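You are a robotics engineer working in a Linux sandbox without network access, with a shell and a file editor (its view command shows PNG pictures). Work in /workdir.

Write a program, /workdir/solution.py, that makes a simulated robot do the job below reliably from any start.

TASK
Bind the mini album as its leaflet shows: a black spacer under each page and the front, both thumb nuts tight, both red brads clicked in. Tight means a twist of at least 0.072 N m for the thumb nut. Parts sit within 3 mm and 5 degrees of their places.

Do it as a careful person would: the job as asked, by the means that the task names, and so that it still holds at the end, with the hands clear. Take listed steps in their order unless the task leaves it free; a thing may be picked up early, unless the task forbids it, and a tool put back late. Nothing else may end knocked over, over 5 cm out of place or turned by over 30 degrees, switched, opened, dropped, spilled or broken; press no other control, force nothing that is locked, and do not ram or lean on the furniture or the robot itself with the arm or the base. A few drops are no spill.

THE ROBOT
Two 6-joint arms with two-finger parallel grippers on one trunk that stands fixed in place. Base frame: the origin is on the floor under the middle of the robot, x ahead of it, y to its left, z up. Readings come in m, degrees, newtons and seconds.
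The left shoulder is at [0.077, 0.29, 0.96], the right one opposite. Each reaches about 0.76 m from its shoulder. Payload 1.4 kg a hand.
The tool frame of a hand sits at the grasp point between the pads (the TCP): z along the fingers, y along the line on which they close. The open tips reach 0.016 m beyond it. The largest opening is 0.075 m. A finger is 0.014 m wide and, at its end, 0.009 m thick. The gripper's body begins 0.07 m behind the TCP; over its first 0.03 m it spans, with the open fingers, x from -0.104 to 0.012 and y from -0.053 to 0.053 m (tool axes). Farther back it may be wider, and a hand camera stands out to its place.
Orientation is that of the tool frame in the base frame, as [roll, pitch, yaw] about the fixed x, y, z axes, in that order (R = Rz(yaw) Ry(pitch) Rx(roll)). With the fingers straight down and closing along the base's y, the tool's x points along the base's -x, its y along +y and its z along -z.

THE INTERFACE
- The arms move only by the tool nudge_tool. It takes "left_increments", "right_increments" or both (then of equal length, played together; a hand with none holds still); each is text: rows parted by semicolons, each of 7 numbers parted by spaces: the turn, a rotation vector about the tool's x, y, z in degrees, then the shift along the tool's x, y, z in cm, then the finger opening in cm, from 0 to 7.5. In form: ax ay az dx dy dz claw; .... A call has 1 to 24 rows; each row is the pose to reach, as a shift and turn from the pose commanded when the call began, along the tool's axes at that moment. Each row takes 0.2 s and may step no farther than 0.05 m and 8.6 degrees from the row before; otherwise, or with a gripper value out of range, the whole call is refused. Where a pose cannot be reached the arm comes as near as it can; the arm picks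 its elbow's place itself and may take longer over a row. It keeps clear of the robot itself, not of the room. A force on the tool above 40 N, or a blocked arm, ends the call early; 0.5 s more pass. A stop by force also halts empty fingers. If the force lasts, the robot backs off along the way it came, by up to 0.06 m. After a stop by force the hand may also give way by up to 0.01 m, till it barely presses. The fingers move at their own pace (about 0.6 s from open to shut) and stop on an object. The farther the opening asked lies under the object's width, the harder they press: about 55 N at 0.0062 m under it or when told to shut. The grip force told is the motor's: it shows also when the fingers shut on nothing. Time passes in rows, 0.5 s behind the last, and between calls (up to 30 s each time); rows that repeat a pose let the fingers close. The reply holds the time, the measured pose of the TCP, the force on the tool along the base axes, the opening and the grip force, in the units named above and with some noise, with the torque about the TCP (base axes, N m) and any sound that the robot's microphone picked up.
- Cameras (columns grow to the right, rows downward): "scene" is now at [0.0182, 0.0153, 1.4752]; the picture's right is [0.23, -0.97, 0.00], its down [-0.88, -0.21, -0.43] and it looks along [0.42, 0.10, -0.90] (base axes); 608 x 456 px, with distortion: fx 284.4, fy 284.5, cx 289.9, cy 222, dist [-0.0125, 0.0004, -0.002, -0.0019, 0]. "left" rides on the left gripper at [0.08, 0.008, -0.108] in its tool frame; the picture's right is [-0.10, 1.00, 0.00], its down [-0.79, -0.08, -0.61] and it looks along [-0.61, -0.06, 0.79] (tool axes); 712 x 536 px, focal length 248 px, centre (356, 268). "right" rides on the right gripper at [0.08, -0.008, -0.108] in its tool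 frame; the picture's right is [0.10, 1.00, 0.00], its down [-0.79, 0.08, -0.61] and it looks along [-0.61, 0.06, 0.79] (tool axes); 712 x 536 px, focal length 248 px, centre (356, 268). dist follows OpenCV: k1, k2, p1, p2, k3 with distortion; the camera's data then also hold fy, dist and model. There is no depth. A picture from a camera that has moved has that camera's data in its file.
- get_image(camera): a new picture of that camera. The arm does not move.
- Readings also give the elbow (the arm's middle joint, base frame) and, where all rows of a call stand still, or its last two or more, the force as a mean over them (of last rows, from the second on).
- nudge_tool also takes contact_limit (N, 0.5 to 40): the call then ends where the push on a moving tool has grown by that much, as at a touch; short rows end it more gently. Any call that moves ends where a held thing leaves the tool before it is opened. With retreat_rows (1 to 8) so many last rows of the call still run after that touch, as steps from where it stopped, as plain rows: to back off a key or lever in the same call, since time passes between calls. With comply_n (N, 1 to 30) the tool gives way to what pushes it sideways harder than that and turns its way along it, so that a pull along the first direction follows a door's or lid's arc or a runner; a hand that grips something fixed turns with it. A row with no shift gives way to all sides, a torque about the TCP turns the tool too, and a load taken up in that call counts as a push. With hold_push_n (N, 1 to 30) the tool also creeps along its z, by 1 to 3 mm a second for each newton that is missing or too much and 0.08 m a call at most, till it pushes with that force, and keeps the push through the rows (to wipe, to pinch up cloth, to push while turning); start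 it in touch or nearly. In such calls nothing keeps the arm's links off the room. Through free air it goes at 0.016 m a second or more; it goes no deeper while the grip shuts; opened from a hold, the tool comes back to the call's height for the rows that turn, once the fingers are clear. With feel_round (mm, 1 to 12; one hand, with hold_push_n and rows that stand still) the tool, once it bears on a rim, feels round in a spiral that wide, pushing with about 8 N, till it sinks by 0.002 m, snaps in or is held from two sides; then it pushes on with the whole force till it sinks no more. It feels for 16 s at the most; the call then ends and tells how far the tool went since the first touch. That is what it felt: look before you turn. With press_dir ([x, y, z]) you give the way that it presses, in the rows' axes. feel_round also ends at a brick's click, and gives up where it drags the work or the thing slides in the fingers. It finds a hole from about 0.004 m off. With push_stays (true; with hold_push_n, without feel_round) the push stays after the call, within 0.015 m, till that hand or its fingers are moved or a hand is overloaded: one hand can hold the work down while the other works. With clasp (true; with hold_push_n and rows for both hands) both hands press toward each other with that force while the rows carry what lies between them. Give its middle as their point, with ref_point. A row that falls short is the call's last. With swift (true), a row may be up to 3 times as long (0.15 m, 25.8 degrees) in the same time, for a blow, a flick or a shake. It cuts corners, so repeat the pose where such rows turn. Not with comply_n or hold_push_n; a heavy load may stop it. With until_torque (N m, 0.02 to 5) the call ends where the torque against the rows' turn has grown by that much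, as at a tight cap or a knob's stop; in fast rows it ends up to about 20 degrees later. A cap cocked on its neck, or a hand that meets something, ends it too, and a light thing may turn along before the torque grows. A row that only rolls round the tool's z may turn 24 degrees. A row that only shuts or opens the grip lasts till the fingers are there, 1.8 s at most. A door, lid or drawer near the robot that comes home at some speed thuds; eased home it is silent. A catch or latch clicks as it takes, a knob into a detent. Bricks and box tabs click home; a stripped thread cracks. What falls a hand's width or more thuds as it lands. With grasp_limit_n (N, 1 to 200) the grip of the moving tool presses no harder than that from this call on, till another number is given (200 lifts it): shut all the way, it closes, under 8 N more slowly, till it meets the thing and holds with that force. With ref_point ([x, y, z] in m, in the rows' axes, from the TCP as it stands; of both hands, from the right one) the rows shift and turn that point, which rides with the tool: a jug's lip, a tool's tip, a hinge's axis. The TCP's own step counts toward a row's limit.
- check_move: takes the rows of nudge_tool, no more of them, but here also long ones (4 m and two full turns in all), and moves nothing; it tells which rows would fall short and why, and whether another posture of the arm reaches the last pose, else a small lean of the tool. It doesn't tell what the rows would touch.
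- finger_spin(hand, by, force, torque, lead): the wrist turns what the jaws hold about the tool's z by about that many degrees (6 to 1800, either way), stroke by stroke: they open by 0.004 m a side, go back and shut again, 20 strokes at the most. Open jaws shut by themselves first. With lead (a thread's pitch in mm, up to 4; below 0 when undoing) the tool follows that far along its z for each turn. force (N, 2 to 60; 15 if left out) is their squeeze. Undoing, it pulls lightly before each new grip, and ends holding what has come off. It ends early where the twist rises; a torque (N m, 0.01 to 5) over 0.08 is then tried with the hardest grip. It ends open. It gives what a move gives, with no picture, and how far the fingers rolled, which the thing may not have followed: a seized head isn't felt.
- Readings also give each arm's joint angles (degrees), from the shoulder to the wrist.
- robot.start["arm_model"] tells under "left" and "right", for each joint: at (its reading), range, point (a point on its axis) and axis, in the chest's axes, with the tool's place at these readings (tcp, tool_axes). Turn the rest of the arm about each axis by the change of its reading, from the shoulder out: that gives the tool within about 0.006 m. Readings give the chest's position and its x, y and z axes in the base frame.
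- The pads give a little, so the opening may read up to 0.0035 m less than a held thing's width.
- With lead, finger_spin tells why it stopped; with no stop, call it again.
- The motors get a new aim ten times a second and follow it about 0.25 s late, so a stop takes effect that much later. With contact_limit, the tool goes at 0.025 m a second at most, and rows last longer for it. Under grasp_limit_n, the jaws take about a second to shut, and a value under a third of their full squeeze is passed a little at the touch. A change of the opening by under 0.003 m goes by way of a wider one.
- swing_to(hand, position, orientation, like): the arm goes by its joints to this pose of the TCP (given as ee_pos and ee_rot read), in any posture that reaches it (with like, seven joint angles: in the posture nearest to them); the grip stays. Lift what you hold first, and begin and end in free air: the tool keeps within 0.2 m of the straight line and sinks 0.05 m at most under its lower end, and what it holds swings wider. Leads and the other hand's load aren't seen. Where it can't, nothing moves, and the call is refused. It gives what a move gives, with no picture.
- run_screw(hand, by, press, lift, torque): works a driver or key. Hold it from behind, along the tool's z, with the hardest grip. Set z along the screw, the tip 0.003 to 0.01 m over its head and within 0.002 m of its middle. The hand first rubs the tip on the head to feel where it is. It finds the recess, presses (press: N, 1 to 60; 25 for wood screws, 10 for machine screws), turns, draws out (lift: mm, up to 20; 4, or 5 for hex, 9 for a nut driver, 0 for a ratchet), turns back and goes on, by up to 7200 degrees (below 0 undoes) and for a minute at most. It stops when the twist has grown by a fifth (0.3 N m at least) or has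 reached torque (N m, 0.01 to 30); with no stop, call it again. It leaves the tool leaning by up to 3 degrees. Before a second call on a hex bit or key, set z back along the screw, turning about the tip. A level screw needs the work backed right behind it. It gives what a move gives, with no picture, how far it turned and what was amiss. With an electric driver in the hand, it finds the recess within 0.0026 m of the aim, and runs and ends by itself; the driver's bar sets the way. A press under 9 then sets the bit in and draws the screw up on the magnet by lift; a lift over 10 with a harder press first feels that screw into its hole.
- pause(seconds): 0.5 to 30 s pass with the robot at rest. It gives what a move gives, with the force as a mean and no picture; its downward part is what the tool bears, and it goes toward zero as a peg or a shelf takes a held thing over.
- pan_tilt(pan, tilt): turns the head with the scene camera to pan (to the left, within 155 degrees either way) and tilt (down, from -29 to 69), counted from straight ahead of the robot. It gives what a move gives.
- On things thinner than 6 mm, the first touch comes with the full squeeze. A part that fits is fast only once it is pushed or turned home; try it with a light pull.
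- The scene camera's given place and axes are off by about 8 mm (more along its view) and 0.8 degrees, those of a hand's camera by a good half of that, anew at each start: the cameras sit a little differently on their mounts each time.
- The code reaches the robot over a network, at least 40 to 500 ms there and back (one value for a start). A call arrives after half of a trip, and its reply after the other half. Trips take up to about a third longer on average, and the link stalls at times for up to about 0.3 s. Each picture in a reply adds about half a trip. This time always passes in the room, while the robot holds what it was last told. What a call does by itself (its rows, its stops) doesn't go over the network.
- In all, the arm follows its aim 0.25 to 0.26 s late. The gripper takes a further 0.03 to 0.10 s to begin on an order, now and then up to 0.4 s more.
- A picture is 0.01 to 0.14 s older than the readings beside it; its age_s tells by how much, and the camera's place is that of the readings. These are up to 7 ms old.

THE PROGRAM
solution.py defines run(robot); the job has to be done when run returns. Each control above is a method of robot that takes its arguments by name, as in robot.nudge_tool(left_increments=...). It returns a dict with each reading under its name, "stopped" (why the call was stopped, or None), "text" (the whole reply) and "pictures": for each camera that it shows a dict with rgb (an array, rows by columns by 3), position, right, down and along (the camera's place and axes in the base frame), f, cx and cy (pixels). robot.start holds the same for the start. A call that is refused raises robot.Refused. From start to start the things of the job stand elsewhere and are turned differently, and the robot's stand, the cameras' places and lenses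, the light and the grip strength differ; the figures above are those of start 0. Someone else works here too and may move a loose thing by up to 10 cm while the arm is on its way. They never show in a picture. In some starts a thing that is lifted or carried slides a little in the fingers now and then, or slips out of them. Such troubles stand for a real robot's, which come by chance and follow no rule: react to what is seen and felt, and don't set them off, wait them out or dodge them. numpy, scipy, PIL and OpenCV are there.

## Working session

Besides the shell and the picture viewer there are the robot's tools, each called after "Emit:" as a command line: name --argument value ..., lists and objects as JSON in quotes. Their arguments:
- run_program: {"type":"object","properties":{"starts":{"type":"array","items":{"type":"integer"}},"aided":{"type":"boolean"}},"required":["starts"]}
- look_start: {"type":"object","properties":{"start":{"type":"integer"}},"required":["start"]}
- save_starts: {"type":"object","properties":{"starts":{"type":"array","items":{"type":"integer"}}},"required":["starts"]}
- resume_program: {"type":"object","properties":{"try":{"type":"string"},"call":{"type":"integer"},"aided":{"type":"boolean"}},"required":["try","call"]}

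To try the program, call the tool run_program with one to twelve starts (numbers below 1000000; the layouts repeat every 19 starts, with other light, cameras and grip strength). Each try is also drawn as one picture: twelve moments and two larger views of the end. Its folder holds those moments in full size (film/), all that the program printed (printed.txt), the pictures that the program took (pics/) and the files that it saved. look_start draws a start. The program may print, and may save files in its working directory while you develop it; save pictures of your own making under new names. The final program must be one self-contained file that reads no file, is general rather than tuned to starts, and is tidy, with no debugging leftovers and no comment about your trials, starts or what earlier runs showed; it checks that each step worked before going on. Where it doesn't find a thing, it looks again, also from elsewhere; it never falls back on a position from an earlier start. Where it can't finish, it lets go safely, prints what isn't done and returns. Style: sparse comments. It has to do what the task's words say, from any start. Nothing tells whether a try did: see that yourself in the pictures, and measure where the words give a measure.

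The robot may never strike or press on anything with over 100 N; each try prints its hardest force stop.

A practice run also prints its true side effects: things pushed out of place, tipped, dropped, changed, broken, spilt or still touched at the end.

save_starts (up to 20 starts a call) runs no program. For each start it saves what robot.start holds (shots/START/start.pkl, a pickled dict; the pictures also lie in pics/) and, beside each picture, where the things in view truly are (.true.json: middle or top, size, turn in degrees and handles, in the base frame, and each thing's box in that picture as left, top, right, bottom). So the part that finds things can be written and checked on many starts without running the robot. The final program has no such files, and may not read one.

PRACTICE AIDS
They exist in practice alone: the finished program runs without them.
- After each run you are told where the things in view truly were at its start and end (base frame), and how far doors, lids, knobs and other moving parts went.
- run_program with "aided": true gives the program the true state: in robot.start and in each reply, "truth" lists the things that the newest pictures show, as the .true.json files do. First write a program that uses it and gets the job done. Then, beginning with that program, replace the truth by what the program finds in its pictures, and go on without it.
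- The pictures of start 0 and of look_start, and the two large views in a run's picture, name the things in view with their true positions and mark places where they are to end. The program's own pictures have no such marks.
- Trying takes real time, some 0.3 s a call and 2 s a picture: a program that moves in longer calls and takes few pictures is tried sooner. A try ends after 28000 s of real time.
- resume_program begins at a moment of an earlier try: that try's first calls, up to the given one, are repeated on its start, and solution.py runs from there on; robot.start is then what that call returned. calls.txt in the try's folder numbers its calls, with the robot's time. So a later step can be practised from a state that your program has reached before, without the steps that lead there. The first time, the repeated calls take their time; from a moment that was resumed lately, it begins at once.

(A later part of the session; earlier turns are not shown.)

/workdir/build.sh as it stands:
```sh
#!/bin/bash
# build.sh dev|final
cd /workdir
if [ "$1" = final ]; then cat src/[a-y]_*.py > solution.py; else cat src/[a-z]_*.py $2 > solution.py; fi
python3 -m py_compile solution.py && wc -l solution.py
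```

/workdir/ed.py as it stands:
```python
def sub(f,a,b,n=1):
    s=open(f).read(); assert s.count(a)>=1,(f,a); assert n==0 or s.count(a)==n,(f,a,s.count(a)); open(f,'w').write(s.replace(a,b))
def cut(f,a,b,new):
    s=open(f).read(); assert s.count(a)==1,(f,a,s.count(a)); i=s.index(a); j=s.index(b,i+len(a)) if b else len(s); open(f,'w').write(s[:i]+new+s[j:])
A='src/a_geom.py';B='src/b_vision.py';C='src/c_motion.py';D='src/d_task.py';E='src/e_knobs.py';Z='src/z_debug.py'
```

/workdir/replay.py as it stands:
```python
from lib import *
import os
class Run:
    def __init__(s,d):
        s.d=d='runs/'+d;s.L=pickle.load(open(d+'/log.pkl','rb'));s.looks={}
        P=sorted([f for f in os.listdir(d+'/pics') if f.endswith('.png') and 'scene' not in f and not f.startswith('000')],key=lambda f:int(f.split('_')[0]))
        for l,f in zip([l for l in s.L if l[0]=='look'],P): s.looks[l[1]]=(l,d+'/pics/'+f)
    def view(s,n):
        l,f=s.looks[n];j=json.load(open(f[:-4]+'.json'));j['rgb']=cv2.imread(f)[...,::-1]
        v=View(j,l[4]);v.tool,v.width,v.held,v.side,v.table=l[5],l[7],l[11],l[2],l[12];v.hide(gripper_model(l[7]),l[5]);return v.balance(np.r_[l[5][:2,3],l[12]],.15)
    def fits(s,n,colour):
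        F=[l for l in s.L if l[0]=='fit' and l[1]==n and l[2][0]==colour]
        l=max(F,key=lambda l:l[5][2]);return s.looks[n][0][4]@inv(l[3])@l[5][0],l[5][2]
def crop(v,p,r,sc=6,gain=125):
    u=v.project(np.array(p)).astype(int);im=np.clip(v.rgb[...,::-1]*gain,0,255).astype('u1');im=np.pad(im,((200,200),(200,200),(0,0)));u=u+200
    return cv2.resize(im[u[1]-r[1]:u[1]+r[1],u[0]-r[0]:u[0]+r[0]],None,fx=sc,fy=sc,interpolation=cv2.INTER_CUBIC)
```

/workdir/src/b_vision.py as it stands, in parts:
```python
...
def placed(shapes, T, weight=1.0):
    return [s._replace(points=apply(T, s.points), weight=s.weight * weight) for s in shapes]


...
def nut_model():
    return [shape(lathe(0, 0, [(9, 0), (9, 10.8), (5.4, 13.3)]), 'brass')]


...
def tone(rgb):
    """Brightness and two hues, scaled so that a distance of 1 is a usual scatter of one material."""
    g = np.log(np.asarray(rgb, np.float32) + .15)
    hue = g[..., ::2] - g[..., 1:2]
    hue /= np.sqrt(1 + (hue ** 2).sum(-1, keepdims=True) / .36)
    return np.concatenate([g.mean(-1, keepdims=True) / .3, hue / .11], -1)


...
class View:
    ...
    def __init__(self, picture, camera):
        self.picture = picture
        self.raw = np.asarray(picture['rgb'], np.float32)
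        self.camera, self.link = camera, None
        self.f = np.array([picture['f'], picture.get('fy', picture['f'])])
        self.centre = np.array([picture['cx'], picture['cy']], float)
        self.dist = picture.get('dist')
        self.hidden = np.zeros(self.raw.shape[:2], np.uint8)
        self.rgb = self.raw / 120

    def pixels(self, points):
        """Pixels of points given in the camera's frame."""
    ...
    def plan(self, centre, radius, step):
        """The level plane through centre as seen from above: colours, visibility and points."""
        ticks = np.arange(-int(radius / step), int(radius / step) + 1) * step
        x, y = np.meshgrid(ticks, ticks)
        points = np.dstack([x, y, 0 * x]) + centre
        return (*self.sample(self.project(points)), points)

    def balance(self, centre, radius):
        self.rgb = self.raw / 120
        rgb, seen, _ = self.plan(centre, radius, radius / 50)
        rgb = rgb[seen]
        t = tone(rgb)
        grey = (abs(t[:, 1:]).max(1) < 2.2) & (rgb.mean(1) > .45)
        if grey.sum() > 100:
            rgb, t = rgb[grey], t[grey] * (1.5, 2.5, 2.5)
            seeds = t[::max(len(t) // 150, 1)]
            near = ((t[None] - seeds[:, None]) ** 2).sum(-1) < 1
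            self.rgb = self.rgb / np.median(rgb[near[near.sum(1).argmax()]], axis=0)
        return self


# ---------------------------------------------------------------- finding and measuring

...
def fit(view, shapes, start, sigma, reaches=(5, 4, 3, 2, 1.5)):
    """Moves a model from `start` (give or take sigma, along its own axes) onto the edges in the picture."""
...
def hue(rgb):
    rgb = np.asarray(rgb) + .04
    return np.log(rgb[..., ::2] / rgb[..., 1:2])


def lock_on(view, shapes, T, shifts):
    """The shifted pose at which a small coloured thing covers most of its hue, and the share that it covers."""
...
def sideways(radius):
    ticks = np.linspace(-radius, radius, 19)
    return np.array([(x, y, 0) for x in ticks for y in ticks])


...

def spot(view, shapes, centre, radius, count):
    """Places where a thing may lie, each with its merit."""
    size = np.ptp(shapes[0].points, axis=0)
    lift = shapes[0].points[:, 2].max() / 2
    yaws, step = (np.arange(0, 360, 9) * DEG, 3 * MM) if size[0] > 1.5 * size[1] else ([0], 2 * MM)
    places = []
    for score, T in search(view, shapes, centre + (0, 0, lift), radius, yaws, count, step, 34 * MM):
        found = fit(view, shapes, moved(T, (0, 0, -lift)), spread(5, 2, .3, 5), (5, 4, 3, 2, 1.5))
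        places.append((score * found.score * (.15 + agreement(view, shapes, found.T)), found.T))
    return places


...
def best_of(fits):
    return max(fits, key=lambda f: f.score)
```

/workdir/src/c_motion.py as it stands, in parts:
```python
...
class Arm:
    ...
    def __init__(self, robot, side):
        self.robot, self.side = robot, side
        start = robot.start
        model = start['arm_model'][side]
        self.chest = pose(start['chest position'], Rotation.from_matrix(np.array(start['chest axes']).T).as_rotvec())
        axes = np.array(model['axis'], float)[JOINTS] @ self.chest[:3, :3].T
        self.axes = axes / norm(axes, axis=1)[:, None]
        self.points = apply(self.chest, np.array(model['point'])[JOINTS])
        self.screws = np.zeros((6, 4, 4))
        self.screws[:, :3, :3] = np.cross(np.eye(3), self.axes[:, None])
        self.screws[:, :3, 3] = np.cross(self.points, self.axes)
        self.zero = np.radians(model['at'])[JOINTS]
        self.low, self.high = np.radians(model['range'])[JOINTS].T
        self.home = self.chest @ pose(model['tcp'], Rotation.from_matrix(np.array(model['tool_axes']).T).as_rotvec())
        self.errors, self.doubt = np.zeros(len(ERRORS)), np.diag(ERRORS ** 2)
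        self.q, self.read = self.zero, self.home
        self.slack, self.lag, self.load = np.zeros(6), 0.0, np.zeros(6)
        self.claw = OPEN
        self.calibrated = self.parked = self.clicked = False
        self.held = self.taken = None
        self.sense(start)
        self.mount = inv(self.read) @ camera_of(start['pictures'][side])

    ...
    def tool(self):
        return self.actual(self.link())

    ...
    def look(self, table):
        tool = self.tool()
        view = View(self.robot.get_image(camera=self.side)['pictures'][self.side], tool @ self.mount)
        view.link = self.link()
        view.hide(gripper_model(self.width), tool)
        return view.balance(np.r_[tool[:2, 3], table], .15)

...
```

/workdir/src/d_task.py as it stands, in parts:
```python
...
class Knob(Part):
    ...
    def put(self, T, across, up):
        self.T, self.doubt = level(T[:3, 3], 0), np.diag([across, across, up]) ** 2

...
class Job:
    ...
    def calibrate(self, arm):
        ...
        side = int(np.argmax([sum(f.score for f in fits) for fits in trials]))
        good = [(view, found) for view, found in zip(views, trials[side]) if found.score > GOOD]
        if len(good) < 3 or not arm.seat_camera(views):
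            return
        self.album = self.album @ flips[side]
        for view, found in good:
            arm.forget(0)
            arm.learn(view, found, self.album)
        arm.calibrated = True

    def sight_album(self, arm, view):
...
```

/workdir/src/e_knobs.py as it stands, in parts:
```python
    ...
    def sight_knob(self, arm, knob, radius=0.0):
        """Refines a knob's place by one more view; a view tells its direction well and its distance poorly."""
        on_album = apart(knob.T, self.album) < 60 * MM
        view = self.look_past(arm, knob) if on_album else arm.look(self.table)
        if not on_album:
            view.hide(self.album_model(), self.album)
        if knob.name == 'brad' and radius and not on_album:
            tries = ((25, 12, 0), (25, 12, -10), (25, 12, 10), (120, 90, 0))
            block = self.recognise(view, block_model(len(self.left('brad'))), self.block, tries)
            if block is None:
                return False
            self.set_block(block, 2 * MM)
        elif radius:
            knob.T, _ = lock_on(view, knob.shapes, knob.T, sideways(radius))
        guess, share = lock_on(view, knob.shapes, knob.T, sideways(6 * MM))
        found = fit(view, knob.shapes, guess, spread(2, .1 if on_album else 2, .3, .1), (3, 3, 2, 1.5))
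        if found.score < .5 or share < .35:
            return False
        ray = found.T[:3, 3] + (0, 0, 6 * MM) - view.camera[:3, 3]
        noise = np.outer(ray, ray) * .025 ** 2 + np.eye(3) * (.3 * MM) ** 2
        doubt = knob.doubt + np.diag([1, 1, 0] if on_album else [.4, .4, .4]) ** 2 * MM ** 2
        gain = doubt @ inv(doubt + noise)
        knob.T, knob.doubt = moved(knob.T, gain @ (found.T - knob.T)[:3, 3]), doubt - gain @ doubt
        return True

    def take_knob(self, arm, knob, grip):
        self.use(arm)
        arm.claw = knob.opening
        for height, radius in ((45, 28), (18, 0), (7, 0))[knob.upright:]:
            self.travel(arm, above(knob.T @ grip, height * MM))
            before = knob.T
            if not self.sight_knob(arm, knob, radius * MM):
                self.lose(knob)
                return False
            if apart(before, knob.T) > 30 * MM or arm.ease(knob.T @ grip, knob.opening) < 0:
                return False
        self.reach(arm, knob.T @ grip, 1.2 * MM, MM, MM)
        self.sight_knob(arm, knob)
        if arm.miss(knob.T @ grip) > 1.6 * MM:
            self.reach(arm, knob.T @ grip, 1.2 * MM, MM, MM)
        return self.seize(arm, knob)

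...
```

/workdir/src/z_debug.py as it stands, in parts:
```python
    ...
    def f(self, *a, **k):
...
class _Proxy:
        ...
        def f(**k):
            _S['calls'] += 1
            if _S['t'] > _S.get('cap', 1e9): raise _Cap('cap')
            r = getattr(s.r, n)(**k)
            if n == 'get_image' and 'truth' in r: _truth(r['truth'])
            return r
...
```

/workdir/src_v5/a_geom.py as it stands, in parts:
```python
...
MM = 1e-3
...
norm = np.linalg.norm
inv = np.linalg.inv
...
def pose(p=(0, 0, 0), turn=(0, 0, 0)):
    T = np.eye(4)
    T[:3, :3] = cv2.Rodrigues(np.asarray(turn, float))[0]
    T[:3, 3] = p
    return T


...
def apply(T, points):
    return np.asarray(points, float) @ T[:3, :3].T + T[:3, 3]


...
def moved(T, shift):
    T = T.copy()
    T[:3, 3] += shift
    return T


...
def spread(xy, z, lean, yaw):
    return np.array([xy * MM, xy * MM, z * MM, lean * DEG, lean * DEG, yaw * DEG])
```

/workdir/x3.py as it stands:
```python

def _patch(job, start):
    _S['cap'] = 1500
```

```bash
cd /workdir && cat > /tmp/e3.py <<'EOF'
from ed import *
cut(B,'    def balance(self, centre, radius):','# ---------------------------------------------------------------- finding and measuring','''    def balance(self, centre, radius, usual=None):
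        """Takes the commonest grey round a place for the table's; not one far from the usual, if that is known."""
        self.grey = np.full(3, 120, np.float32) if usual is None else usual
        self.rgb = self.raw / self.grey
        rgb, seen, _ = self.plan(centre, radius, radius / 50)
        rgb = rgb[seen]
        t = tone(rgb)
        least, most = (.45, 9) if usual is None else (.6, 1.35)
        grey = (abs(t[:, 1:]).max(1) < 2.2) & (rgb.mean(1) > least) & (rgb.mean(1) < most)
        if grey.sum() > 100:
            rgb, t = rgb[grey], t[grey] * (1.5, 2.5, 2.5)
            seeds = t[::max(len(t) // 150, 1)]
            near = ((t[None] - seeds[:, None]) ** 2).sum(-1) < 1
            self.grey = self.grey * np.median(rgb[near[near.sum(1).argmax()]], axis=0)
            self.rgb = self.raw / self.grey
        return self


''')
sub(B,"        self.rgb = self.raw / 120\n\n    def pixels","        self.grey = np.full(3, 120, np.float32)\n        self.rgb = self.raw / self.grey\n\n    def pixels")
sub(B,'''        self.grey = np.full(3, 120, np.float32) if usual is None else usual
''','''        self.grey = self.grey if usual is None else usual
''')
sub(C,"return view.balance(np.r_[tool[:2, 3], table], .15)","return view.balance(np.r_[tool[:2, 3], table], .15, self.grey)")
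sub(C,"self.held = self.taken = None","self.held = self.taken = self.grey = None")
sub(D,"        arm.calibrated = True\n","        arm.calibrated, arm.grey = True, np.median([view.grey for view in views], axis=0)\n")
sub(B,'''def spot(view,''','''def gauge(view, shapes, T):
    """Measures a small thing's direction, and its distance by its size; also gives the share that has its hue."""
    middle = apply(T, shapes[0].points).mean(0)
    along = middle - view.camera[:3, 3]
    right = np.cross(view.camera[:3, 1], along)
    axes = np.c_[right, np.cross(along, right), along]
    frame = pose(middle)
    frame[:3, :3] = axes / norm(axes, axis=0)
    guess, share = lock_on(view, shapes, T, sideways(6 * MM) @ frame[:3, :3].T)
    starts = [moved(frame, (guess - T)[:3, 3]) @ pose((0, 0, depth * MM)) for depth in (0, -9, 9)]
    fits = [fit(view, placed(shapes, inv(frame) @ T), start, spread(2, 8, .2, .1), (3, 3, 2, 1.5, 1.5)) for start in starts]
    best = best_of(fits)
    place = np.mean([f.T[:3, 3] for f in fits if f.score > best.score - .06], axis=0)
    return best._replace(T=moved(T, place - middle)), share


def spot(view,''')
sub(E,'''        guess, share = lock_on(view, knob.shapes, knob.T, sideways(6 * MM))
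        found = fit(view, knob.shapes, guess, spread(2, .1 if on_album else 2, .3, .1), (3, 3, 2, 1.5))
        if found''','''        if on_album:
            guess, share = lock_on(view, knob.shapes, knob.T, sideways(6 * MM))
            found = fit(view, knob.shapes, guess, spread(2, .1, .3, .1), (3, 3, 2, 1.5))
        else:
            found, share = gauge(view, knob.shapes, knob.T)
        if found''')
sub(E,"np.outer(ray, ray) * .025 ** 2","np.outer(ray, ray) * (.018 if found.score > .8 else .04) ** 2")
sub(E,'''        arm.claw = knob.opening
        for height''','''        arm.claw = knob.opening
        knob.put(knob.T, 10 * MM, (.1 if knob.upright else 5) * MM)
        for height''')
EOF
python3 /tmp/e3.py; grep -n "balance" src/*.py; sed -n '/def sight_knob/,/def tow/p' src/e_knobs.py
```

```text
src/b_vision.py:174:    def balance(self, centre, radius, usual=None):
src/c_motion.py:267:        return view.balance(np.r_[tool[:2, 3], table], .15, self.grey)
src/d_task.py:173:            view = self.overview().balance(middle, .25)
src/d_task.py:180:                view.balance(self.album[:3, 3], .25)
src/d_task.py:232:            self.survey(self.overview().balance(self.album[:3, 3], .25), part.name, album, .42, .05)
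    def sight_knob(self, arm, knob, radius=0.0):
        """Refines a knob's place by one more view; a view tells its direction well and its distance poorly."""
        on_album = apart(knob.T, self.album) < 60 * MM
        view = self.look_past(arm, knob) if on_album else arm.look(self.table)
        if not on_album:
            view.hide(self.album_model(), self.album)
        if knob.name == 'brad' and radius and not on_album:
            tries = ((25, 12, 0), (25, 12, -10), (25, 12, 10), (120, 90, 0))
            block = self.recognise(view, block_model(len(self.left('brad'))), self.block, tries)
            if block is None:
                return False
            self.set_block(block, 2 * MM)
        elif radius:
            knob.T, _ = lock_on(view, knob.shapes, knob.T, sideways(radius))
        if on_album:
            guess, share = lock_on(view, knob.shapes, knob.T, sideways(6 * MM))
            found = fit(view, knob.shapes, guess, spread(2, .1, .3, .1), (3, 3, 2, 1.5))
        else:
            found, share = gauge(view, knob.shapes, knob.T)
        if found.score < .5 or share < .35:
            return False
        ray = found.T[:3, 3] + (0, 0, 6 * MM) - view.camera[:3, 3]
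        noise = np.outer(ray, ray) * (.018 if found.score > .8 else .04) ** 2 + np.eye(3) * (.3 * MM) ** 2
        doubt = knob.doubt + np.diag([1, 1, 0] if on_album else [.4, .4, .4]) ** 2 * MM ** 2
        gain = doubt @ inv(doubt + noise)
        knob.T, knob.doubt = moved(knob.T, gain @ (found.T - knob.T)[:3, 3]), doubt - gain @ doubt
        return True

    def take_knob(self, arm, knob, grip):
        self.use(arm)
        arm.claw = knob.opening
        knob.put(knob.T, 10 * MM, (.1 if knob.upright else 5) * MM)
        for height, radius in ((45, 28), (18, 0), (7, 0))[knob.upright:]:
            self.travel(arm, above(knob.T @ grip, height * MM))
            before = knob.T
            if not self.sight_knob(arm, knob, radius * MM):
                self.lose(knob)
                return False
            if apart(before, knob.T) > 30 * MM or arm.ease(knob.T @ grip, knob.opening) < 0:
                return False
        self.reach(arm, knob.T @ grip, 1.2 * MM, MM, MM)
        self.sight_knob(arm, knob)
        if arm.miss(knob.T @ grip) > 1.6 * MM:
            self.reach(arm, knob.T @ grip, 1.2 * MM, MM, MM)
        return self.seize(arm, knob)

    def tow(self, arm, brad, other):
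```

```bash
cd /workdir && ./build.sh dev x3.py && python3 lint.py && python3 - <<'EOF'
from replay import *
R=Run('016_start0'); v=R.view(21)
F=[l for l in R.L if l[0]=='fit' and l[1]==21]
g=np.median([R.view(n).grey for n in range(8,13)],axis=0); print(g, v.grey, v.balance(np.r_[v.tool[:2,3],v.table],.15,g).grey)
f,s=gauge(v,nut_model(),F[0][5][0]); print(f.T[:3,3]*1000,f.score,s)
EOF
```

```text
1768 solution.py
unused globals ['_time']
unknown attrs {'score', 'seen'}
unused methods {'__getattr__'} unused attrs set()
[115.58 112.18 104.57] [218.41 206.09 194.22] [126.98 121.77 113.37]
[ 699.42 -126.42  757.31] 0.8974358974358975 0.6007422747051886
```

Emit:
run_program --starts '[19,20,21,22,23,24,25,26,27,28,29,30]' --aided true

```text
start 19: the program ran to its end; ended at 1500 s after 755 calls; force stops 0; side effects: album nut1 is still touched; album brad2 is still touched; picture: runs/017_start19/film.png
truly, at the start (base frame, m): spacer strip middle [0.412, 0.16, 0.76], turned 38.0 degrees; album page middle [0.259, 0.115, 0.761], turned -143.0 degrees; spacer strip middle [0.441, 0.123, 0.76], turned 38.0 degrees; album page middle [0.59, -0.182, 0.761], turned 58.0 degrees; spacer strip middle [0.47, 0.086, 0.76], turned 38.0 degrees; album page middle [0.514, -0.134, 0.761], turned 58.0 degrees; spacer strip middle [0.498, 0.049, 0.76], turned 38.0 degrees; album page middle [0.206, 0.188, 0.761], turned -143.0 degrees; spacer strip middle [0.527, 0.012, 0.76], turned 38.0 degrees; album front middle [0.328, 0.275, 0.759], turned -45.0 degrees; thumb nut middle [0.578, -0.046, 0.752], turned -148.0 degrees; berry brad middle [0.624, -0.009, 0.757], turned -148.0 degrees; thumb nut middle [0.683, -0.138, 0.752], turned -134.0 degrees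; berry brad middle [0.65, -0.052, 0.757], turned -148.0 degrees; album back middle [0.377, -0.026, 0.778], turned -45.0 degrees; page rest middle [0.233, 0.152, 0.751], turned -53.0 degrees
truly, at the end (base frame, m): spacer strip middle [0.391, -0.012, 0.786], turned -45.0 degrees; album page middle [0.376, -0.026, 0.767], turned -45.0 degrees; spacer strip middle [0.391, -0.012, 0.78], turned -45.0 degrees; album page middle [0.377, -0.027, 0.773], turned -45.0 degrees; spacer strip middle [0.391, -0.012, 0.774], turned -45.0 degrees; album page middle [0.377, -0.027, 0.779], turned -45.0 degrees; spacer strip middle [0.391, -0.013, 0.768], turned -45.0 degrees; album page middle [0.376, -0.027, 0.784], turned -45.0 degrees; spacer strip middle [0.391, -0.012, 0.762], turned -45.0 degrees; album front middle [0.376, -0.027, 0.789], turned -45.0 degrees; thumb nut middle [0.42, -0.041, 0.797], turned -105.0 degrees; berry brad middle [0.333, -0.002, 0.793], turned -148.0 degrees; thumb nut middle [0.363, 0.016, 0.797], turned 171.0 degrees; berry brad middle [0.397, -0.073, 0.798], turned -139.0 degrees; album back middle [0.377, -0.027, 0.778], turned -45.0 degrees; spacer rest middle [0.47, 0.086, 0.751], turned -52.0 degrees
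truly, parts that move: red gift box right lid wing turns from 90 (shut) to 0 (open) degrees: 0 at the start, 0 to 0 on the way, 0 at the end; red gift box right back ear turns from 90 (shut) to 0 (open) degrees: 0 at the start, 0 to 0 on the way, 0 at the end
the nut is not on its post
cap; left 1

start 20: the program ran to its end; ended at 1350 s after 723 calls; force stops 0; side effects: none; picture: runs/017_start20/film.png
truly, at the start (base frame, m): spacer strip middle [0.414, 0.131, 0.76], turned 45.0 degrees; album page middle [0.276, 0.109, 0.761], turned -144.0 degrees; spacer strip middle [0.447, 0.098, 0.76], turned 45.0 degrees; album page middle [0.59, -0.218, 0.761], turned 53.0 degrees; spacer strip middle [0.481, 0.065, 0.76], turned 45.0 degrees; album page middle [0.518, -0.164, 0.761], turned 53.0 degrees; spacer strip middle [0.514, 0.031, 0.76], turned 45.0 degrees; album page middle [0.223, 0.181, 0.761], turned -144.0 degrees; spacer strip middle [0.547, -0.002, 0.76], turned 45.0 degrees; album front middle [0.321, 0.259, 0.759], turned -38.0 degrees; thumb nut middle [0.599, -0.039, 0.752], turned -105.0 degrees; berry brad middle [0.634, -0.072, 0.757], turned -131.0 degrees; thumb nut middle [0.59, -0.096, 0.752], turned -135.0 degrees; berry brad middle [0.671, -0.105, 0.757], turned -131.0 degrees; page rest middle [0.249, 0.145, 0.751], turned -54.0 degrees; cover rest middle [0.321, 0.259, 0.751], turned 52.0 degrees
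truly, at the end (base frame, m): spacer strip middle [0.391, -0.011, 0.786], turned -45.0 degrees; album page middle [0.376, -0.026, 0.767], turned -45.0 degrees; spacer strip middle [0.391, -0.011, 0.78], turned -45.0 degrees; album page middle [0.377, -0.026, 0.773], turned -45.0 degrees; spacer strip middle [0.391, -0.012, 0.774], turned -45.0 degrees; album page middle [0.376, -0.026, 0.779], turned -45.0 degrees; spacer strip middle [0.391, -0.011, 0.768], turned -45.0 degrees; album page middle [0.376, -0.026, 0.785], turned -45.0 degrees; spacer strip middle [0.391, -0.011, 0.762], turned -45.0 degrees; album front middle [0.377, -0.025, 0.789], turned -45.0 degrees; thumb nut middle [0.363, 0.017, 0.797], turned -152.0 degrees; berry brad middle [0.333, 0.0, 0.793], turned -102.0 degrees; thumb nut middle [0.42, -0.039, 0.797], turned 162.0 degrees; berry brad middle [0.402, -0.069, 0.793], turned -139.0 degrees; red gift box right lid wing middle [0.205, 0.432, 0.746], turned to 0.0 degrees (shut 90.0, open 0.0); cover rest middle [0.321, 0.259, 0.751], turned 52.0 degrees
truly, parts that move: red gift box right lid wing turns from 90 (shut) to 0 (open) degrees: 0 at the start, 0 to 0 on the way, 0 at the end; red gift box lid turns from 90 (shut) to 0 (open) degrees: -0 at the start, -0 to -0 on the way, -0 at the end; red gift box right inner wall turns from 90 (shut) to 0 (open) degrees: 0 at the start, 0 to 0 on the way, 0 at the end
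The album is bound.

start 21: the program ran to its end; ended at 1502 s after 706 calls; force stops 0; side effects: album brad2 is still touched; picture: runs/017_start21/film.png
truly, at the start (base frame, m): spacer strip middle [0.404, 0.128, 0.76], turned 45.0 degrees; album page middle [0.282, 0.093, 0.761], turned -135.0 degrees; spacer strip middle [0.437, 0.095, 0.76], turned 45.0 degrees; album page middle [0.585, -0.208, 0.761], turned 52.0 degrees; spacer strip middle [0.47, 0.062, 0.76], turned 45.0 degrees; album page middle [0.514, -0.153, 0.761], turned 52.0 degrees; spacer strip middle [0.504, 0.029, 0.76], turned 45.0 degrees; album page middle [0.219, 0.157, 0.761], turned -135.0 degrees; spacer strip middle [0.537, -0.004, 0.76], turned 45.0 degrees; album front middle [0.327, 0.229, 0.759], turned -29.0 degrees; thumb nut middle [0.619, -0.065, 0.752], turned -148.0 degrees; berry brad middle [0.635, -0.005, 0.757], turned -140.0 degrees; thumb nut middle [0.646, -0.097, 0.752], turned -113.0 degrees; berry brad middle [0.667, -0.044, 0.757], turned -140.0 degrees; page rest middle [0.25, 0.125, 0.751], turned -45.0 degrees; cover rest middle [0.327, 0.229, 0.751], turned 61.0 degrees
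truly, at the end (base frame, m): spacer strip middle [0.391, -0.013, 0.786], turned -45.0 degrees; album page middle [0.376, -0.027, 0.767], turned -45.0 degrees; spacer strip middle [0.391, -0.012, 0.78], turned 135.0 degrees; album page middle [0.376, -0.027, 0.773], turned -45.0 degrees; spacer strip middle [0.391, -0.012, 0.774], turned -45.0 degrees; album page middle [0.377, -0.027, 0.779], turned -45.0 degrees; spacer strip middle [0.391, -0.012, 0.768], turned 135.0 degrees; album page middle [0.376, -0.027, 0.785], turned -45.0 degrees; spacer strip middle [0.391, -0.012, 0.762], turned 135.0 degrees; album front middle [0.377, -0.027, 0.789], turned -45.0 degrees; thumb nut middle [0.363, 0.016, 0.797], turned 156.0 degrees; berry brad middle [0.333, -0.002, 0.793], turned -110.0 degrees; thumb nut middle [0.419, -0.04, 0.797], turned -166.0 degrees; berry brad middle [0.402, -0.071, 0.793], turned -137.0 degrees; album back middle [0.377, -0.026, 0.778], turned -45.0 degrees; spacer rest middle [0.47, 0.062, 0.751], turned -45.0 degrees
truly, parts that move: red gift box right lid wing turns from 90 (shut) to 0 (open) degrees: 0 at the start, 0 to 0 on the way, 0 at the end; red gift box lid turns from 90 (shut) to 0 (open) degrees: -0 at the start, -0 to -0 on the way, -0 at the end; red gift box tuck flap turns from 90 (shut) to 0 (open) degrees: -0 at the start, -0 to -0 on the way, -0 at the end; red gift box right inner wall turns from 90 (shut) to 0 (open) degrees: 0 at the start, 0 to 0 on the way, 0 at the end; red gift box right outer wall turns from 90 (shut) to 0 (open) degrees: -0 at the start, -0 to -0 on the way, -0 at the end; red gift box right wall top turns from 90 (shut) to 0 (open) degrees: -0 at the start, -0 to -0 on the way, -0 at the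 end
cap; left 1

start 22: the program ran to its end; ended at 1380 s after 683 calls; force stops 0; side effects: none; picture: runs/017_start22/film.png
truly, at the start (base frame, m): spacer strip middle [0.411, 0.158, 0.76], turned 40.0 degrees; album page middle [0.268, 0.111, 0.761], turned -138.0 degrees; spacer strip middle [0.441, 0.122, 0.76], turned 40.0 degrees; album page middle [0.556, -0.195, 0.761], turned 50.0 degrees; spacer strip middle [0.471, 0.086, 0.76], turned 40.0 degrees; album page middle [0.487, -0.137, 0.761], turned 50.0 degrees; spacer strip middle [0.501, 0.05, 0.76], turned 40.0 degrees; album page middle [0.208, 0.178, 0.761], turned -138.0 degrees; spacer strip middle [0.532, 0.014, 0.76], turned 40.0 degrees; album front middle [0.3, 0.264, 0.759], turned -51.0 degrees; thumb nut middle [0.592, -0.1, 0.752], turned -112.0 degrees; berry brad middle [0.637, -0.021, 0.757], turned -139.0 degrees; thumb nut middle [0.652, -0.123, 0.752], turned -115.0 degrees; berry brad middle [0.67, -0.059, 0.757], turned -139.0 degrees; page rest middle [0.238, 0.144, 0.751], turned -48.0 degrees; cover rest middle [0.3, 0.264, 0.751], turned 39.0 degrees
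truly, at the end (base frame, m): spacer strip middle [0.391, -0.011, 0.786], turned -45.0 degrees; album page middle [0.376, -0.026, 0.767], turned -44.0 degrees; spacer strip middle [0.39, -0.011, 0.78], turned -45.0 degrees; album page middle [0.377, -0.026, 0.773], turned -45.0 degrees; album page middle [0.376, -0.026, 0.779], turned -45.0 degrees; spacer strip middle [0.391, -0.011, 0.768], turned -45.0 degrees; album page middle [0.376, -0.026, 0.785], turned -45.0 degrees; spacer strip middle [0.39, -0.012, 0.762], turned -45.0 degrees; album front middle [0.376, -0.026, 0.789], turned -45.0 degrees; thumb nut middle [0.419, -0.04, 0.797], turned -161.0 degrees; berry brad middle [0.332, -0.001, 0.793], turned -140.0 degrees; thumb nut middle [0.363, 0.017, 0.797], turned -165.0 degrees; berry brad middle [0.401, -0.07, 0.793], turned -138.0 degrees; red gift box right lid wing middle [0.205, 0.432, 0.746], turned to 0.0 degrees (shut 90.0, open 0.0); cover rest middle [0.3, 0.264, 0.751], turned 39.0 degrees; red gift box lid middle [0.14, 0.494, 0.746], turned to -0.0 degrees (shut 90.0, open 0.0)
truly, parts that move: red gift box right lid wing turns from 90 (shut) to 0 (open) degrees: 0 at the start, 0 to 0 on the way, 0 at the end; red gift box lid turns from 90 (shut) to 0 (open) degrees: -0 at the start, -0 to -0 on the way, -0 at the end
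the nut does not find its way in
The album is bound.

start 23: the program ran to its end; ended at 175 s after 88 calls; force stops 0; side effects: none; picture: runs/017_start23/film.png
truly, at the start (base frame, m): spacer strip middle [0.398, 0.142, 0.76], turned 51.0 degrees; album page middle [0.276, 0.13, 0.761], turned -129.0 degrees; spacer strip middle [0.434, 0.112, 0.76], turned 51.0 degrees; album page middle [0.574, -0.19, 0.761], turned 41.0 degrees; spacer strip middle [0.471, 0.083, 0.76], turned 51.0 degrees; album page middle [0.514, -0.122, 0.761], turned 41.0 degrees; spacer strip middle [0.507, 0.053, 0.76], turned 51.0 degrees; album page middle [0.206, 0.187, 0.761], turned -129.0 degrees; spacer strip middle [0.543, 0.023, 0.76], turned 51.0 degrees; album front middle [0.33, 0.281, 0.759], turned -74.0 degrees; thumb nut middle [0.582, -0.061, 0.752], turned -139.0 degrees; berry brad middle [0.617, 0.001, 0.757], turned -145.0 degrees; thumb nut middle [0.679, -0.113, 0.752], turned -117.0 degrees; berry brad middle [0.646, -0.04, 0.757], turned -145.0 degrees; page rest middle [0.241, 0.158, 0.751], turned -39.0 degrees; cover rest middle [0.33, 0.281, 0.751], turned 16.0 degrees
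truly, at the end (base frame, m): spacer strip middle [0.398, 0.142, 0.76], turned 51.0 degrees; album page middle [0.363, -0.033, 0.767], turned -41.0 degrees; spacer strip middle [0.434, 0.112, 0.76], turned 51.0 degrees; album page middle [0.574, -0.19, 0.761], turned 41.0 degrees; spacer strip middle [0.471, 0.083, 0.76], turned 51.0 degrees; album page middle [0.514, -0.122, 0.761], turned 41.0 degrees; spacer strip middle [0.507, 0.053, 0.76], turned 51.0 degrees; album page middle [0.206, 0.187, 0.761], turned -129.0 degrees; spacer strip middle [0.392, -0.011, 0.762], turned -46.0 degrees; album front middle [0.33, 0.281, 0.759], turned -74.0 degrees; thumb nut middle [0.582, -0.061, 0.752], turned -139.0 degrees; berry brad middle [0.617, 0.001, 0.757], turned -145.0 degrees; thumb nut middle [0.679, -0.113, 0.752], turned -117.0 degrees; berry brad middle [0.646, -0.04, 0.757], turned -145.0 degrees; red gift box right lid wing middle [0.205, 0.432, 0.746], turned to 0.0 degrees (shut 90.0, open 0.0); cover rest middle [0.33, 0.281, 0.751], turned 16.0 degrees
truly, parts that move: red gift box right lid wing turns from 90 (shut) to 0 (open) degrees: 0 at the start, 0 to 0 on the way, 0 at the end; red gift box right back ear turns from 90 (shut) to 0 (open) degrees: 0 at the start, 0 to 0 on the way, 0 at the end; red gift box right inner wall turns from 90 (shut) to 0 (open) degrees: 0 at the start, 0 to 0 on the way, 0 at the end; red gift box right wall top turns from 90 (shut) to 0 (open) degrees: -0 at the start, -0 to -0 on the way, -0 at the end
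the right arm was stopped: stopped in row 15 (right hand): the held thing left the tool; the commanded pose is now the measured one
the left arm falls short of a pose
the left arm falls short of a pose
the left arm falls short of a pose
the left arm falls short of a pose
the left arm falls short of a pose
the left arm falls short of a pose
the left arm falls short of a pose
the left arm falls short of a pose
the blue is not fitted
Not done: blue, spacer, red, spacer, cream, spacer, green, spacer, front, nut, nut, brad, brad

start 24: the program ran to its end; ended at 1502 s after 808 calls; force stops 0; side effects: album nut1 is still touched; picture: runs/017_start24/film.png
truly, at the start (base frame, m): spacer strip middle [0.427, 0.142, 0.76], turned 48.0 degrees; album page middle [0.282, 0.1, 0.761], turned -126.0 degrees; spacer strip middle [0.461, 0.11, 0.76], turned 48.0 degrees; album page middle [0.591, -0.221, 0.761], turned 40.0 degrees; spacer strip middle [0.496, 0.078, 0.76], turned 48.0 degrees; album page middle [0.534, -0.152, 0.761], turned 40.0 degrees; spacer strip middle [0.531, 0.047, 0.76], turned 48.0 degrees; album page middle [0.209, 0.152, 0.761], turned -126.0 degrees; spacer strip middle [0.566, 0.015, 0.76], turned 48.0 degrees; album front middle [0.328, 0.228, 0.759], turned -44.0 degrees; thumb nut middle [0.506, -0.051, 0.752], turned -121.0 degrees; berry brad middle [0.689, -0.055, 0.757], turned -141.0 degrees; thumb nut middle [0.678, -0.125, 0.752], turned -127.0 degrees; berry brad middle [0.721, -0.094, 0.757], turned -141.0 degrees; album back middle [0.377, -0.026, 0.778], turned -45.0 degrees; page rest middle [0.245, 0.126, 0.751], turned -36.0 degrees
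truly, at the end (base frame, m): spacer strip middle [0.393, -0.012, 0.787], turned -47.0 degrees; album page middle [0.378, -0.025, 0.769], turned -47.0 degrees; spacer strip middle [0.393, -0.012, 0.782], turned -47.0 degrees; album page middle [0.378, -0.025, 0.775], turned -47.0 degrees; spacer strip middle [0.393, -0.011, 0.776], turned -47.0 degrees; album page middle [0.378, -0.025, 0.781], turned -47.0 degrees; album page middle [0.379, -0.025, 0.786], turned -47.0 degrees; spacer strip middle [0.393, -0.011, 0.764], turned -47.0 degrees; album front middle [0.378, -0.025, 0.791], turned -47.0 degrees; thumb nut middle [0.421, -0.041, 0.798], turned -133.0 degrees; thumb nut middle [0.366, 0.018, 0.8], turned 154.0 degrees; berry brad middle [0.721, -0.094, 0.757], turned -141.0 degrees; album back middle [0.378, -0.025, 0.78], turned -47.0 degrees; spacer rest middle [0.496, 0.078, 0.751], turned -42.0 degrees; page rest middle [0.563, -0.186, 0.751], turned -50.0 degrees; page rest middle [0.245, 0.126, 0.751], turned -36.0 degrees
truly, parts that move: red gift box right lid wing turns from 90 (shut) to 0 (open) degrees: 0 at the start, 0 to 0 on the way, 0 at the end; red gift box right back ear turns from 90 (shut) to 0 (open) degrees: 0 at the start, 0 to 0 on the way, 0 at the end; red gift box lid turns from 90 (shut) to 0 (open) degrees: -0 at the start, -0 to -0 on the way, -0 at the end; red gift box right inner wall turns from 90 (shut) to 0 (open) degrees: 0 at the start, 0 to 0 on the way, 0 at the end
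the front does not go down the posts
the nut does not find its way in
cap; left 3

start 25: the program ran to its end; ended at 1502 s after 706 calls; force stops 0; side effects: none; picture: runs/017_start25/film.png
truly, at the start (base frame, m): spacer strip middle [0.42, 0.136, 0.76], turned 45.0 degrees; album page middle [0.266, 0.115, 0.761], turned -136.0 degrees; spacer strip middle [0.453, 0.103, 0.76], turned 45.0 degrees; album page middle [0.572, -0.21, 0.761], turned 42.0 degrees; spacer strip middle [0.487, 0.069, 0.76], turned 45.0 degrees; album page middle [0.511, -0.143, 0.761], turned 42.0 degrees; spacer strip middle [0.52, 0.036, 0.76], turned 45.0 degrees; album page middle [0.203, 0.18, 0.761], turned -136.0 degrees; spacer strip middle [0.553, 0.003, 0.76], turned 45.0 degrees; album front middle [0.343, 0.235, 0.759], turned -54.0 degrees; thumb nut middle [0.599, -0.056, 0.752], turned -131.0 degrees; thumb nut middle [0.626, 0.015, 0.752], turned -122.0 degrees; page rest middle [0.234, 0.147, 0.751], turned -46.0 degrees; cover rest middle [0.343, 0.235, 0.751], turned 36.0 degrees; album back middle [0.377, -0.026, 0.778], turned -45.0 degrees; spacer rest middle [0.487, 0.069, 0.751], turned -45.0 degrees
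truly, at the end (base frame, m): spacer strip middle [0.392, -0.013, 0.786], turned -46.0 degrees; album page middle [0.377, -0.026, 0.767], turned -45.0 degrees; spacer strip middle [0.391, -0.012, 0.78], turned -45.0 degrees; album page middle [0.377, -0.026, 0.773], turned -46.0 degrees; spacer strip middle [0.392, -0.012, 0.774], turned -46.0 degrees; album page middle [0.377, -0.026, 0.779], turned -46.0 degrees; spacer strip middle [0.391, -0.012, 0.768], turned -45.0 degrees; album page middle [0.377, -0.027, 0.785], turned -45.0 degrees; spacer strip middle [0.392, -0.012, 0.762], turned -45.0 degrees; album front middle [0.377, -0.026, 0.789], turned -45.0 degrees; thumb nut middle [0.42, -0.04, 0.802], turned 27.0 degrees; thumb nut middle [0.363, 0.017, 0.797], turned -177.0 degrees; album back middle [0.377, -0.026, 0.778], turned -45.0 degrees; spacer rest middle [0.487, 0.069, 0.751], turned -45.0 degrees; page rest middle [0.542, -0.177, 0.751], turned -48.0 degrees; red gift box right lid wing middle [0.205, 0.432, 0.746], turned to 0.0 degrees (shut 90.0, open 0.0)
truly, parts that move: red gift box right lid wing turns from 90 (shut) to 0 (open) degrees: 0 at the start, 0 to 0 on the way, 0 at the end; red gift box lid turns from 90 (shut) to 0 (open) degrees: -0 at the start, -0 to -0 on the way, -0 at the end; red gift box tuck flap turns from 90 (shut) to 0 (open) degrees: -0 at the start, -0 to -0 on the way, -0 at the end; red gift box right inner wall turns from 90 (shut) to 0 (open) degrees: 0 at the start, 0 to 0 on the way, 0 at the end; red gift box right wall top turns from 90 (shut) to 0 (open) degrees: -0 at the start, -0 to -0 on the way, -0 at the end
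the green does not go down the posts
the spacer does not go down the posts
cap; left 3

start 26: the program ran to its end; ended at 1492 s after 691 calls; force stops 0; side effects: none; picture: runs/017_start26/film.png
truly, at the start (base frame, m): spacer strip middle [0.422, 0.133, 0.76], turned 48.0 degrees; album page middle [0.257, 0.102, 0.761], turned -153.0 degrees; spacer strip middle [0.458, 0.102, 0.76], turned 48.0 degrees; album page middle [0.579, -0.232, 0.761], turned 46.0 degrees; spacer strip middle [0.493, 0.071, 0.76], turned 48.0 degrees; album page middle [0.514, -0.169, 0.761], turned 46.0 degrees; spacer strip middle [0.528, 0.04, 0.76], turned 48.0 degrees; album page middle [0.217, 0.183, 0.761], turned -153.0 degrees; spacer strip middle [0.563, 0.008, 0.76], turned 48.0 degrees; album front middle [0.339, 0.239, 0.759], turned -36.0 degrees; thumb nut middle [0.486, -0.093, 0.752], turned -125.0 degrees; berry brad middle [0.679, -0.069, 0.757], turned -114.0 degrees; thumb nut middle [0.608, -0.128, 0.752], turned -150.0 degrees; berry brad middle [0.724, -0.09, 0.757], turned -114.0 degrees; album back middle [0.377, -0.026, 0.778], turned -45.0 degrees; page rest middle [0.237, 0.142, 0.751], turned -63.0 degrees
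truly, at the end (base frame, m): spacer strip middle [0.391, -0.012, 0.786], turned -45.0 degrees; album page middle [0.377, -0.026, 0.767], turned -45.0 degrees; spacer strip middle [0.391, -0.013, 0.78], turned -45.0 degrees; album page middle [0.376, -0.027, 0.773], turned -45.0 degrees; album page middle [0.376, -0.026, 0.779], turned -45.0 degrees; spacer strip middle [0.391, -0.012, 0.768], turned -45.0 degrees; album page middle [0.376, -0.027, 0.785], turned -45.0 degrees; spacer strip middle [0.391, -0.012, 0.762], turned -45.0 degrees; album front middle [0.376, -0.027, 0.789], turned -45.0 degrees; thumb nut middle [0.419, -0.04, 0.797], turned 168.0 degrees; berry brad middle [0.332, -0.001, 0.793], turned -84.0 degrees; thumb nut middle [0.363, 0.016, 0.797], turned 154.0 degrees; berry brad middle [0.402, -0.071, 0.793], turned -110.0 degrees; red gift box right lid wing middle [0.205, 0.432, 0.746], turned to 0.0 degrees (shut 90.0, open 0.0); cover rest middle [0.339, 0.239, 0.751], turned 54.0 degrees; red gift box lid middle [0.14, 0.494, 0.746], turned to -0.0 degrees (shut 90.0, open 0.0)
truly, parts that move: red gift box right lid wing turns from 90 (shut) to 0 (open) degrees: 0 at the start, 0 to 0 on the way, 0 at the end; red gift box right back ear turns from 90 (shut) to 0 (open) degrees: 0 at the start, 0 to 0 on the way, 0 at the end; red gift box lid turns from 90 (shut) to 0 (open) degrees: -0 at the start, -0 to -0 on the way, -0 at the end; red gift box right inner wall turns from 90 (shut) to 0 (open) degrees: 0 at the start, 0 to 0 on the way, 0 at the end
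The album is bound.

start 27: the program ran to its end; ended at 1236 s after 664 calls; force stops 0; side effects: none; picture: runs/017_start27/film.png
truly, at the start (base frame, m): spacer strip middle [0.428, 0.125, 0.76], turned 45.0 degrees; album page middle [0.272, 0.127, 0.761], turned -137.0 degrees; spacer strip middle [0.461, 0.092, 0.76], turned 45.0 degrees; album page middle [0.572, -0.208, 0.761], turned 45.0 degrees; spacer strip middle [0.495, 0.059, 0.76], turned 45.0 degrees; album page middle [0.509, -0.144, 0.761], turned 45.0 degrees; spacer strip middle [0.528, 0.026, 0.76], turned 45.0 degrees; album page middle [0.211, 0.193, 0.761], turned -137.0 degrees; spacer strip middle [0.561, -0.008, 0.76], turned 45.0 degrees; album front middle [0.36, 0.218, 0.759], turned -37.0 degrees; thumb nut middle [0.599, -0.069, 0.752], turned -115.0 degrees; berry brad middle [0.656, -0.053, 0.757], turned -129.0 degrees; thumb nut middle [0.664, -0.16, 0.752], turned -146.0 degrees; berry brad middle [0.694, -0.085, 0.757], turned -129.0 degrees; page rest middle [0.242, 0.16, 0.751], turned -47.0 degrees; cover rest middle [0.36, 0.218, 0.751], turned 53.0 degrees
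truly, at the end (base frame, m): spacer strip middle [0.39, -0.012, 0.786], turned -45.0 degrees; album page middle [0.376, -0.027, 0.767], turned -45.0 degrees; spacer strip middle [0.391, -0.012, 0.78], turned -45.0 degrees; album page middle [0.376, -0.026, 0.773], turned -45.0 degrees; spacer strip middle [0.39, -0.012, 0.774], turned -45.0 degrees; album page middle [0.376, -0.026, 0.779], turned -45.0 degrees; album page middle [0.376, -0.027, 0.785], turned -45.0 degrees; spacer strip middle [0.391, -0.012, 0.762], turned -45.0 degrees; album front middle [0.376, -0.027, 0.789], turned -45.0 degrees; thumb nut middle [0.419, -0.04, 0.797], turned 178.0 degrees; berry brad middle [0.332, -0.001, 0.793], turned -103.0 degrees; thumb nut middle [0.363, 0.017, 0.797], turned 172.0 degrees; berry brad middle [0.401, -0.07, 0.793], turned -137.0 degrees; red gift box right lid wing middle [0.205, 0.432, 0.746], turned to 0.0 degrees (shut 90.0, open 0.0); red gift box lid middle [0.14, 0.493, 0.746], turned to -0.0 degrees (shut 90.0, open 0.0); red gift box tuck flap middle [0.19, 0.543, 0.746], turned to -0.0 degrees (shut 90.0, open 0.0)
truly, parts that move: red gift box right lid wing turns from 90 (shut) to 0 (open) degrees: 0 at the start, 0 to 0 on the way, 0 at the end; red gift box right back ear turns from 90 (shut) to 0 (open) degrees: 0 at the start, 0 to 0 on the way, 0 at the end; red gift box lid turns from 90 (shut) to 0 (open) degrees: -0 at the start, -0 to -0 on the way, -0 at the end; red gift box tuck flap turns from 90 (shut) to 0 (open) degrees: -0 at the start, -0 to -0 on the way, -0 at the end; red gift box right inner wall turns from 90 (shut) to 0 (open) degrees: 0 at the start, 0 to 0 on the way, 0 at the end; red gift box right wall top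 turns from 90 (shut) to 0 (open) degrees: -0 at the start, -0 to -0 on the way, -0 at the end
The album is bound.

start 28: the program ran to its end; ended at 1501 s after 864 calls; force stops 0; side effects: album brad1 is still touched; album nut2 is still touched; picture: runs/017_start28/film.png
truly, at the start (base frame, m): spacer strip middle [0.411, 0.162, 0.76], turned 44.0 degrees; album page middle [0.268, 0.123, 0.761], turned -140.0 degrees; spacer strip middle [0.444, 0.128, 0.76], turned 44.0 degrees; album page middle [0.563, -0.187, 0.761], turned 49.0 degrees; spacer strip middle [0.476, 0.094, 0.76], turned 44.0 degrees; album page middle [0.495, -0.128, 0.761], turned 49.0 degrees; spacer strip middle [0.509, 0.06, 0.76], turned 44.0 degrees; album page middle [0.21, 0.192, 0.761], turned -140.0 degrees; spacer strip middle [0.541, 0.026, 0.76], turned 44.0 degrees; album front middle [0.319, 0.286, 0.759], turned -37.0 degrees; thumb nut middle [0.596, -0.076, 0.752], turned -132.0 degrees; berry brad middle [0.637, -0.037, 0.757], turned -126.0 degrees; thumb nut middle [0.62, 0.024, 0.752], turned -111.0 degrees; berry brad middle [0.677, -0.067, 0.757], turned -126.0 degrees; page rest middle [0.239, 0.157, 0.751], turned -50.0 degrees; cover rest middle [0.319, 0.286, 0.751], turned 53.0 degrees
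truly, at the end (base frame, m): spacer strip middle [0.392, -0.012, 0.786], turned -44.0 degrees; album page middle [0.377, -0.026, 0.768], turned -44.0 degrees; spacer strip middle [0.391, -0.011, 0.78], turned -44.0 degrees; album page middle [0.377, -0.027, 0.774], turned -44.0 degrees; spacer strip middle [0.391, -0.012, 0.774], turned -44.0 degrees; album page middle [0.377, -0.026, 0.78], turned -44.0 degrees; spacer strip middle [0.391, -0.012, 0.768], turned -44.0 degrees; album page middle [0.377, -0.026, 0.786], turned -44.0 degrees; spacer strip middle [0.391, -0.012, 0.762], turned -44.0 degrees; album front middle [0.378, -0.026, 0.79], turned -44.0 degrees; thumb nut middle [0.421, -0.038, 0.798], turned 158.0 degrees; berry brad middle [0.332, -0.004, 0.8], turned -111.0 degrees; thumb nut middle [0.364, 0.018, 0.798], turned -168.0 degrees; berry brad middle [0.676, -0.067, 0.757], turned -124.0 degrees; album back middle [0.377, -0.026, 0.779], turned -44.0 degrees; spacer rest middle [0.476, 0.094, 0.751], turned -46.0 degrees
truly, parts that move: red gift box right lid wing turns from 90 (shut) to 0 (open) degrees: 0 at the start, 0 to 0 on the way, 0 at the end; red gift box right back ear turns from 90 (shut) to 0 (open) degrees: 0 at the start, 0 to 0 on the way, 0 at the end; red gift box right inner wall turns from 90 (shut) to 0 (open) degrees: 0 at the start, 0 to 0 on the way, 0 at the end; red gift box right wall top turns from 90 (shut) to 0 (open) degrees: -0 at the start, -0 to -0 on the way, -0 at the end
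cap; left 2

start 29: the program ran to its end; ended at 1501 s after 689 calls; force stops 0; side effects: album nut1 is still touched; picture: runs/017_start29/film.png
truly, at the start (base frame, m): spacer strip middle [0.419, 0.139, 0.76], turned 46.0 degrees; album page middle [0.272, 0.096, 0.761], turned -131.0 degrees; spacer strip middle [0.453, 0.107, 0.76], turned 46.0 degrees; album page middle [0.58, -0.195, 0.761], turned 60.0 degrees; spacer strip middle [0.486, 0.074, 0.76], turned 46.0 degrees; album page middle [0.502, -0.15, 0.761], turned 60.0 degrees; spacer strip middle [0.52, 0.041, 0.76], turned 46.0 degrees; album page middle [0.205, 0.155, 0.761], turned -131.0 degrees; spacer strip middle [0.553, 0.008, 0.76], turned 46.0 degrees; album front middle [0.334, 0.24, 0.759], turned -71.0 degrees; thumb nut middle [0.572, -0.059, 0.752], turned -159.0 degrees; berry brad middle [0.611, -0.017, 0.757], turned -118.0 degrees; thumb nut middle [0.666, -0.131, 0.752], turned -109.0 degrees; berry brad middle [0.656, -0.04, 0.757], turned -118.0 degrees; cover rest middle [0.334, 0.24, 0.751], turned 19.0 degrees; album back middle [0.377, -0.026, 0.778], turned -45.0 degrees
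truly, at the end (base frame, m): album page middle [0.377, -0.026, 0.767], turned -46.0 degrees; spacer strip middle [0.391, -0.011, 0.78], turned -45.0 degrees; album page middle [0.377, -0.026, 0.773], turned -46.0 degrees; spacer strip middle [0.391, -0.011, 0.774], turned -45.0 degrees; album page middle [0.376, -0.026, 0.779], turned -45.0 degrees; spacer strip middle [0.392, -0.011, 0.768], turned -46.0 degrees; album page middle [0.377, -0.026, 0.785], turned -45.0 degrees; spacer strip middle [0.392, -0.011, 0.762], turned -46.0 degrees; album front middle [0.377, -0.026, 0.789], turned -45.0 degrees; thumb nut middle [0.42, -0.04, 0.797], turned 169.0 degrees; berry brad middle [0.611, -0.017, 0.757], turned -118.0 degrees; thumb nut middle [0.363, 0.017, 0.797], turned -166.0 degrees; album back middle [0.377, -0.026, 0.778], turned -45.0 degrees; spacer rest middle [0.486, 0.074, 0.751], turned -44.0 degrees; page rest middle [0.541, -0.172, 0.751], turned -30.0 degrees; brad block middle [0.634, -0.029, 0.75], turned -28.0 degrees
truly, parts that move: red gift box right lid wing turns from 90 (shut) to 0 (open) degrees: 0 at the start, 0 to 0 on the way, 0 at the end
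cap; left 3

start 30: the program ran to its end; ended at 1367 s after 661 calls; force stops 0; side effects: none; picture: runs/017_start30/film.png
truly, at the start (base frame, m): spacer strip middle [0.419, 0.136, 0.76], turned 44.0 degrees; album page middle [0.252, 0.111, 0.761], turned -153.0 degrees; spacer strip middle [0.451, 0.102, 0.76], turned 44.0 degrees; album page middle [0.595, -0.194, 0.761], turned 43.0 degrees; spacer strip middle [0.484, 0.068, 0.76], turned 44.0 degrees; album page middle [0.534, -0.128, 0.761], turned 43.0 degrees; spacer strip middle [0.516, 0.034, 0.76], turned 44.0 degrees; album page middle [0.21, 0.191, 0.761], turned -153.0 degrees; spacer strip middle [0.548, 0.0, 0.76], turned 44.0 degrees; album front middle [0.332, 0.254, 0.759], turned -50.0 degrees; thumb nut middle [0.618, -0.07, 0.752], turned -150.0 degrees; berry brad middle [0.698, -0.014, 0.757], turned -128.0 degrees; thumb nut middle [0.622, 0.015, 0.752], turned -125.0 degrees; berry brad middle [0.737, -0.045, 0.757], turned -128.0 degrees; cover rest middle [0.332, 0.254, 0.751], turned 40.0 degrees; page rest middle [0.231, 0.151, 0.751], turned -63.0 degrees
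truly, at the end (base frame, m): spacer strip middle [0.392, -0.013, 0.788], turned -46.0 degrees; album page middle [0.377, -0.027, 0.768], turned -46.0 degrees; spacer strip middle [0.392, -0.013, 0.782], turned -46.0 degrees; album page middle [0.377, -0.027, 0.774], turned -46.0 degrees; spacer strip middle [0.392, -0.013, 0.776], turned -46.0 degrees; album page middle [0.377, -0.027, 0.78], turned -46.0 degrees; spacer strip middle [0.392, -0.012, 0.77], turned -46.0 degrees; album page middle [0.377, -0.027, 0.786], turned -46.0 degrees; spacer strip middle [0.392, -0.012, 0.764], turned -46.0 degrees; album front middle [0.377, -0.028, 0.791], turned -46.0 degrees; thumb nut middle [0.419, -0.041, 0.799], turned 78.0 degrees; berry brad middle [0.333, -0.002, 0.795], turned -98.0 degrees; thumb nut middle [0.364, 0.016, 0.8], turned 162.0 degrees; berry brad middle [0.402, -0.072, 0.793], turned -134.0 degrees; red gift box right lid wing middle [0.205, 0.432, 0.746], turned to 0.0 degrees (shut 90.0, open 0.0); red gift box right inner wall middle [0.145, 0.279, 0.746], turned to 0.0 degrees (shut 90.0, open 0.0)
truly, parts that move: red gift box right lid wing turns from 90 (shut) to 0 (open) degrees: 0 at the start, 0 to 0 on the way, 0 at the end; red gift box right inner wall turns from 90 (shut) to 0 (open) degrees: 0 at the start, 0 to 0 on the way, 0 at the end
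The album is bound.
```

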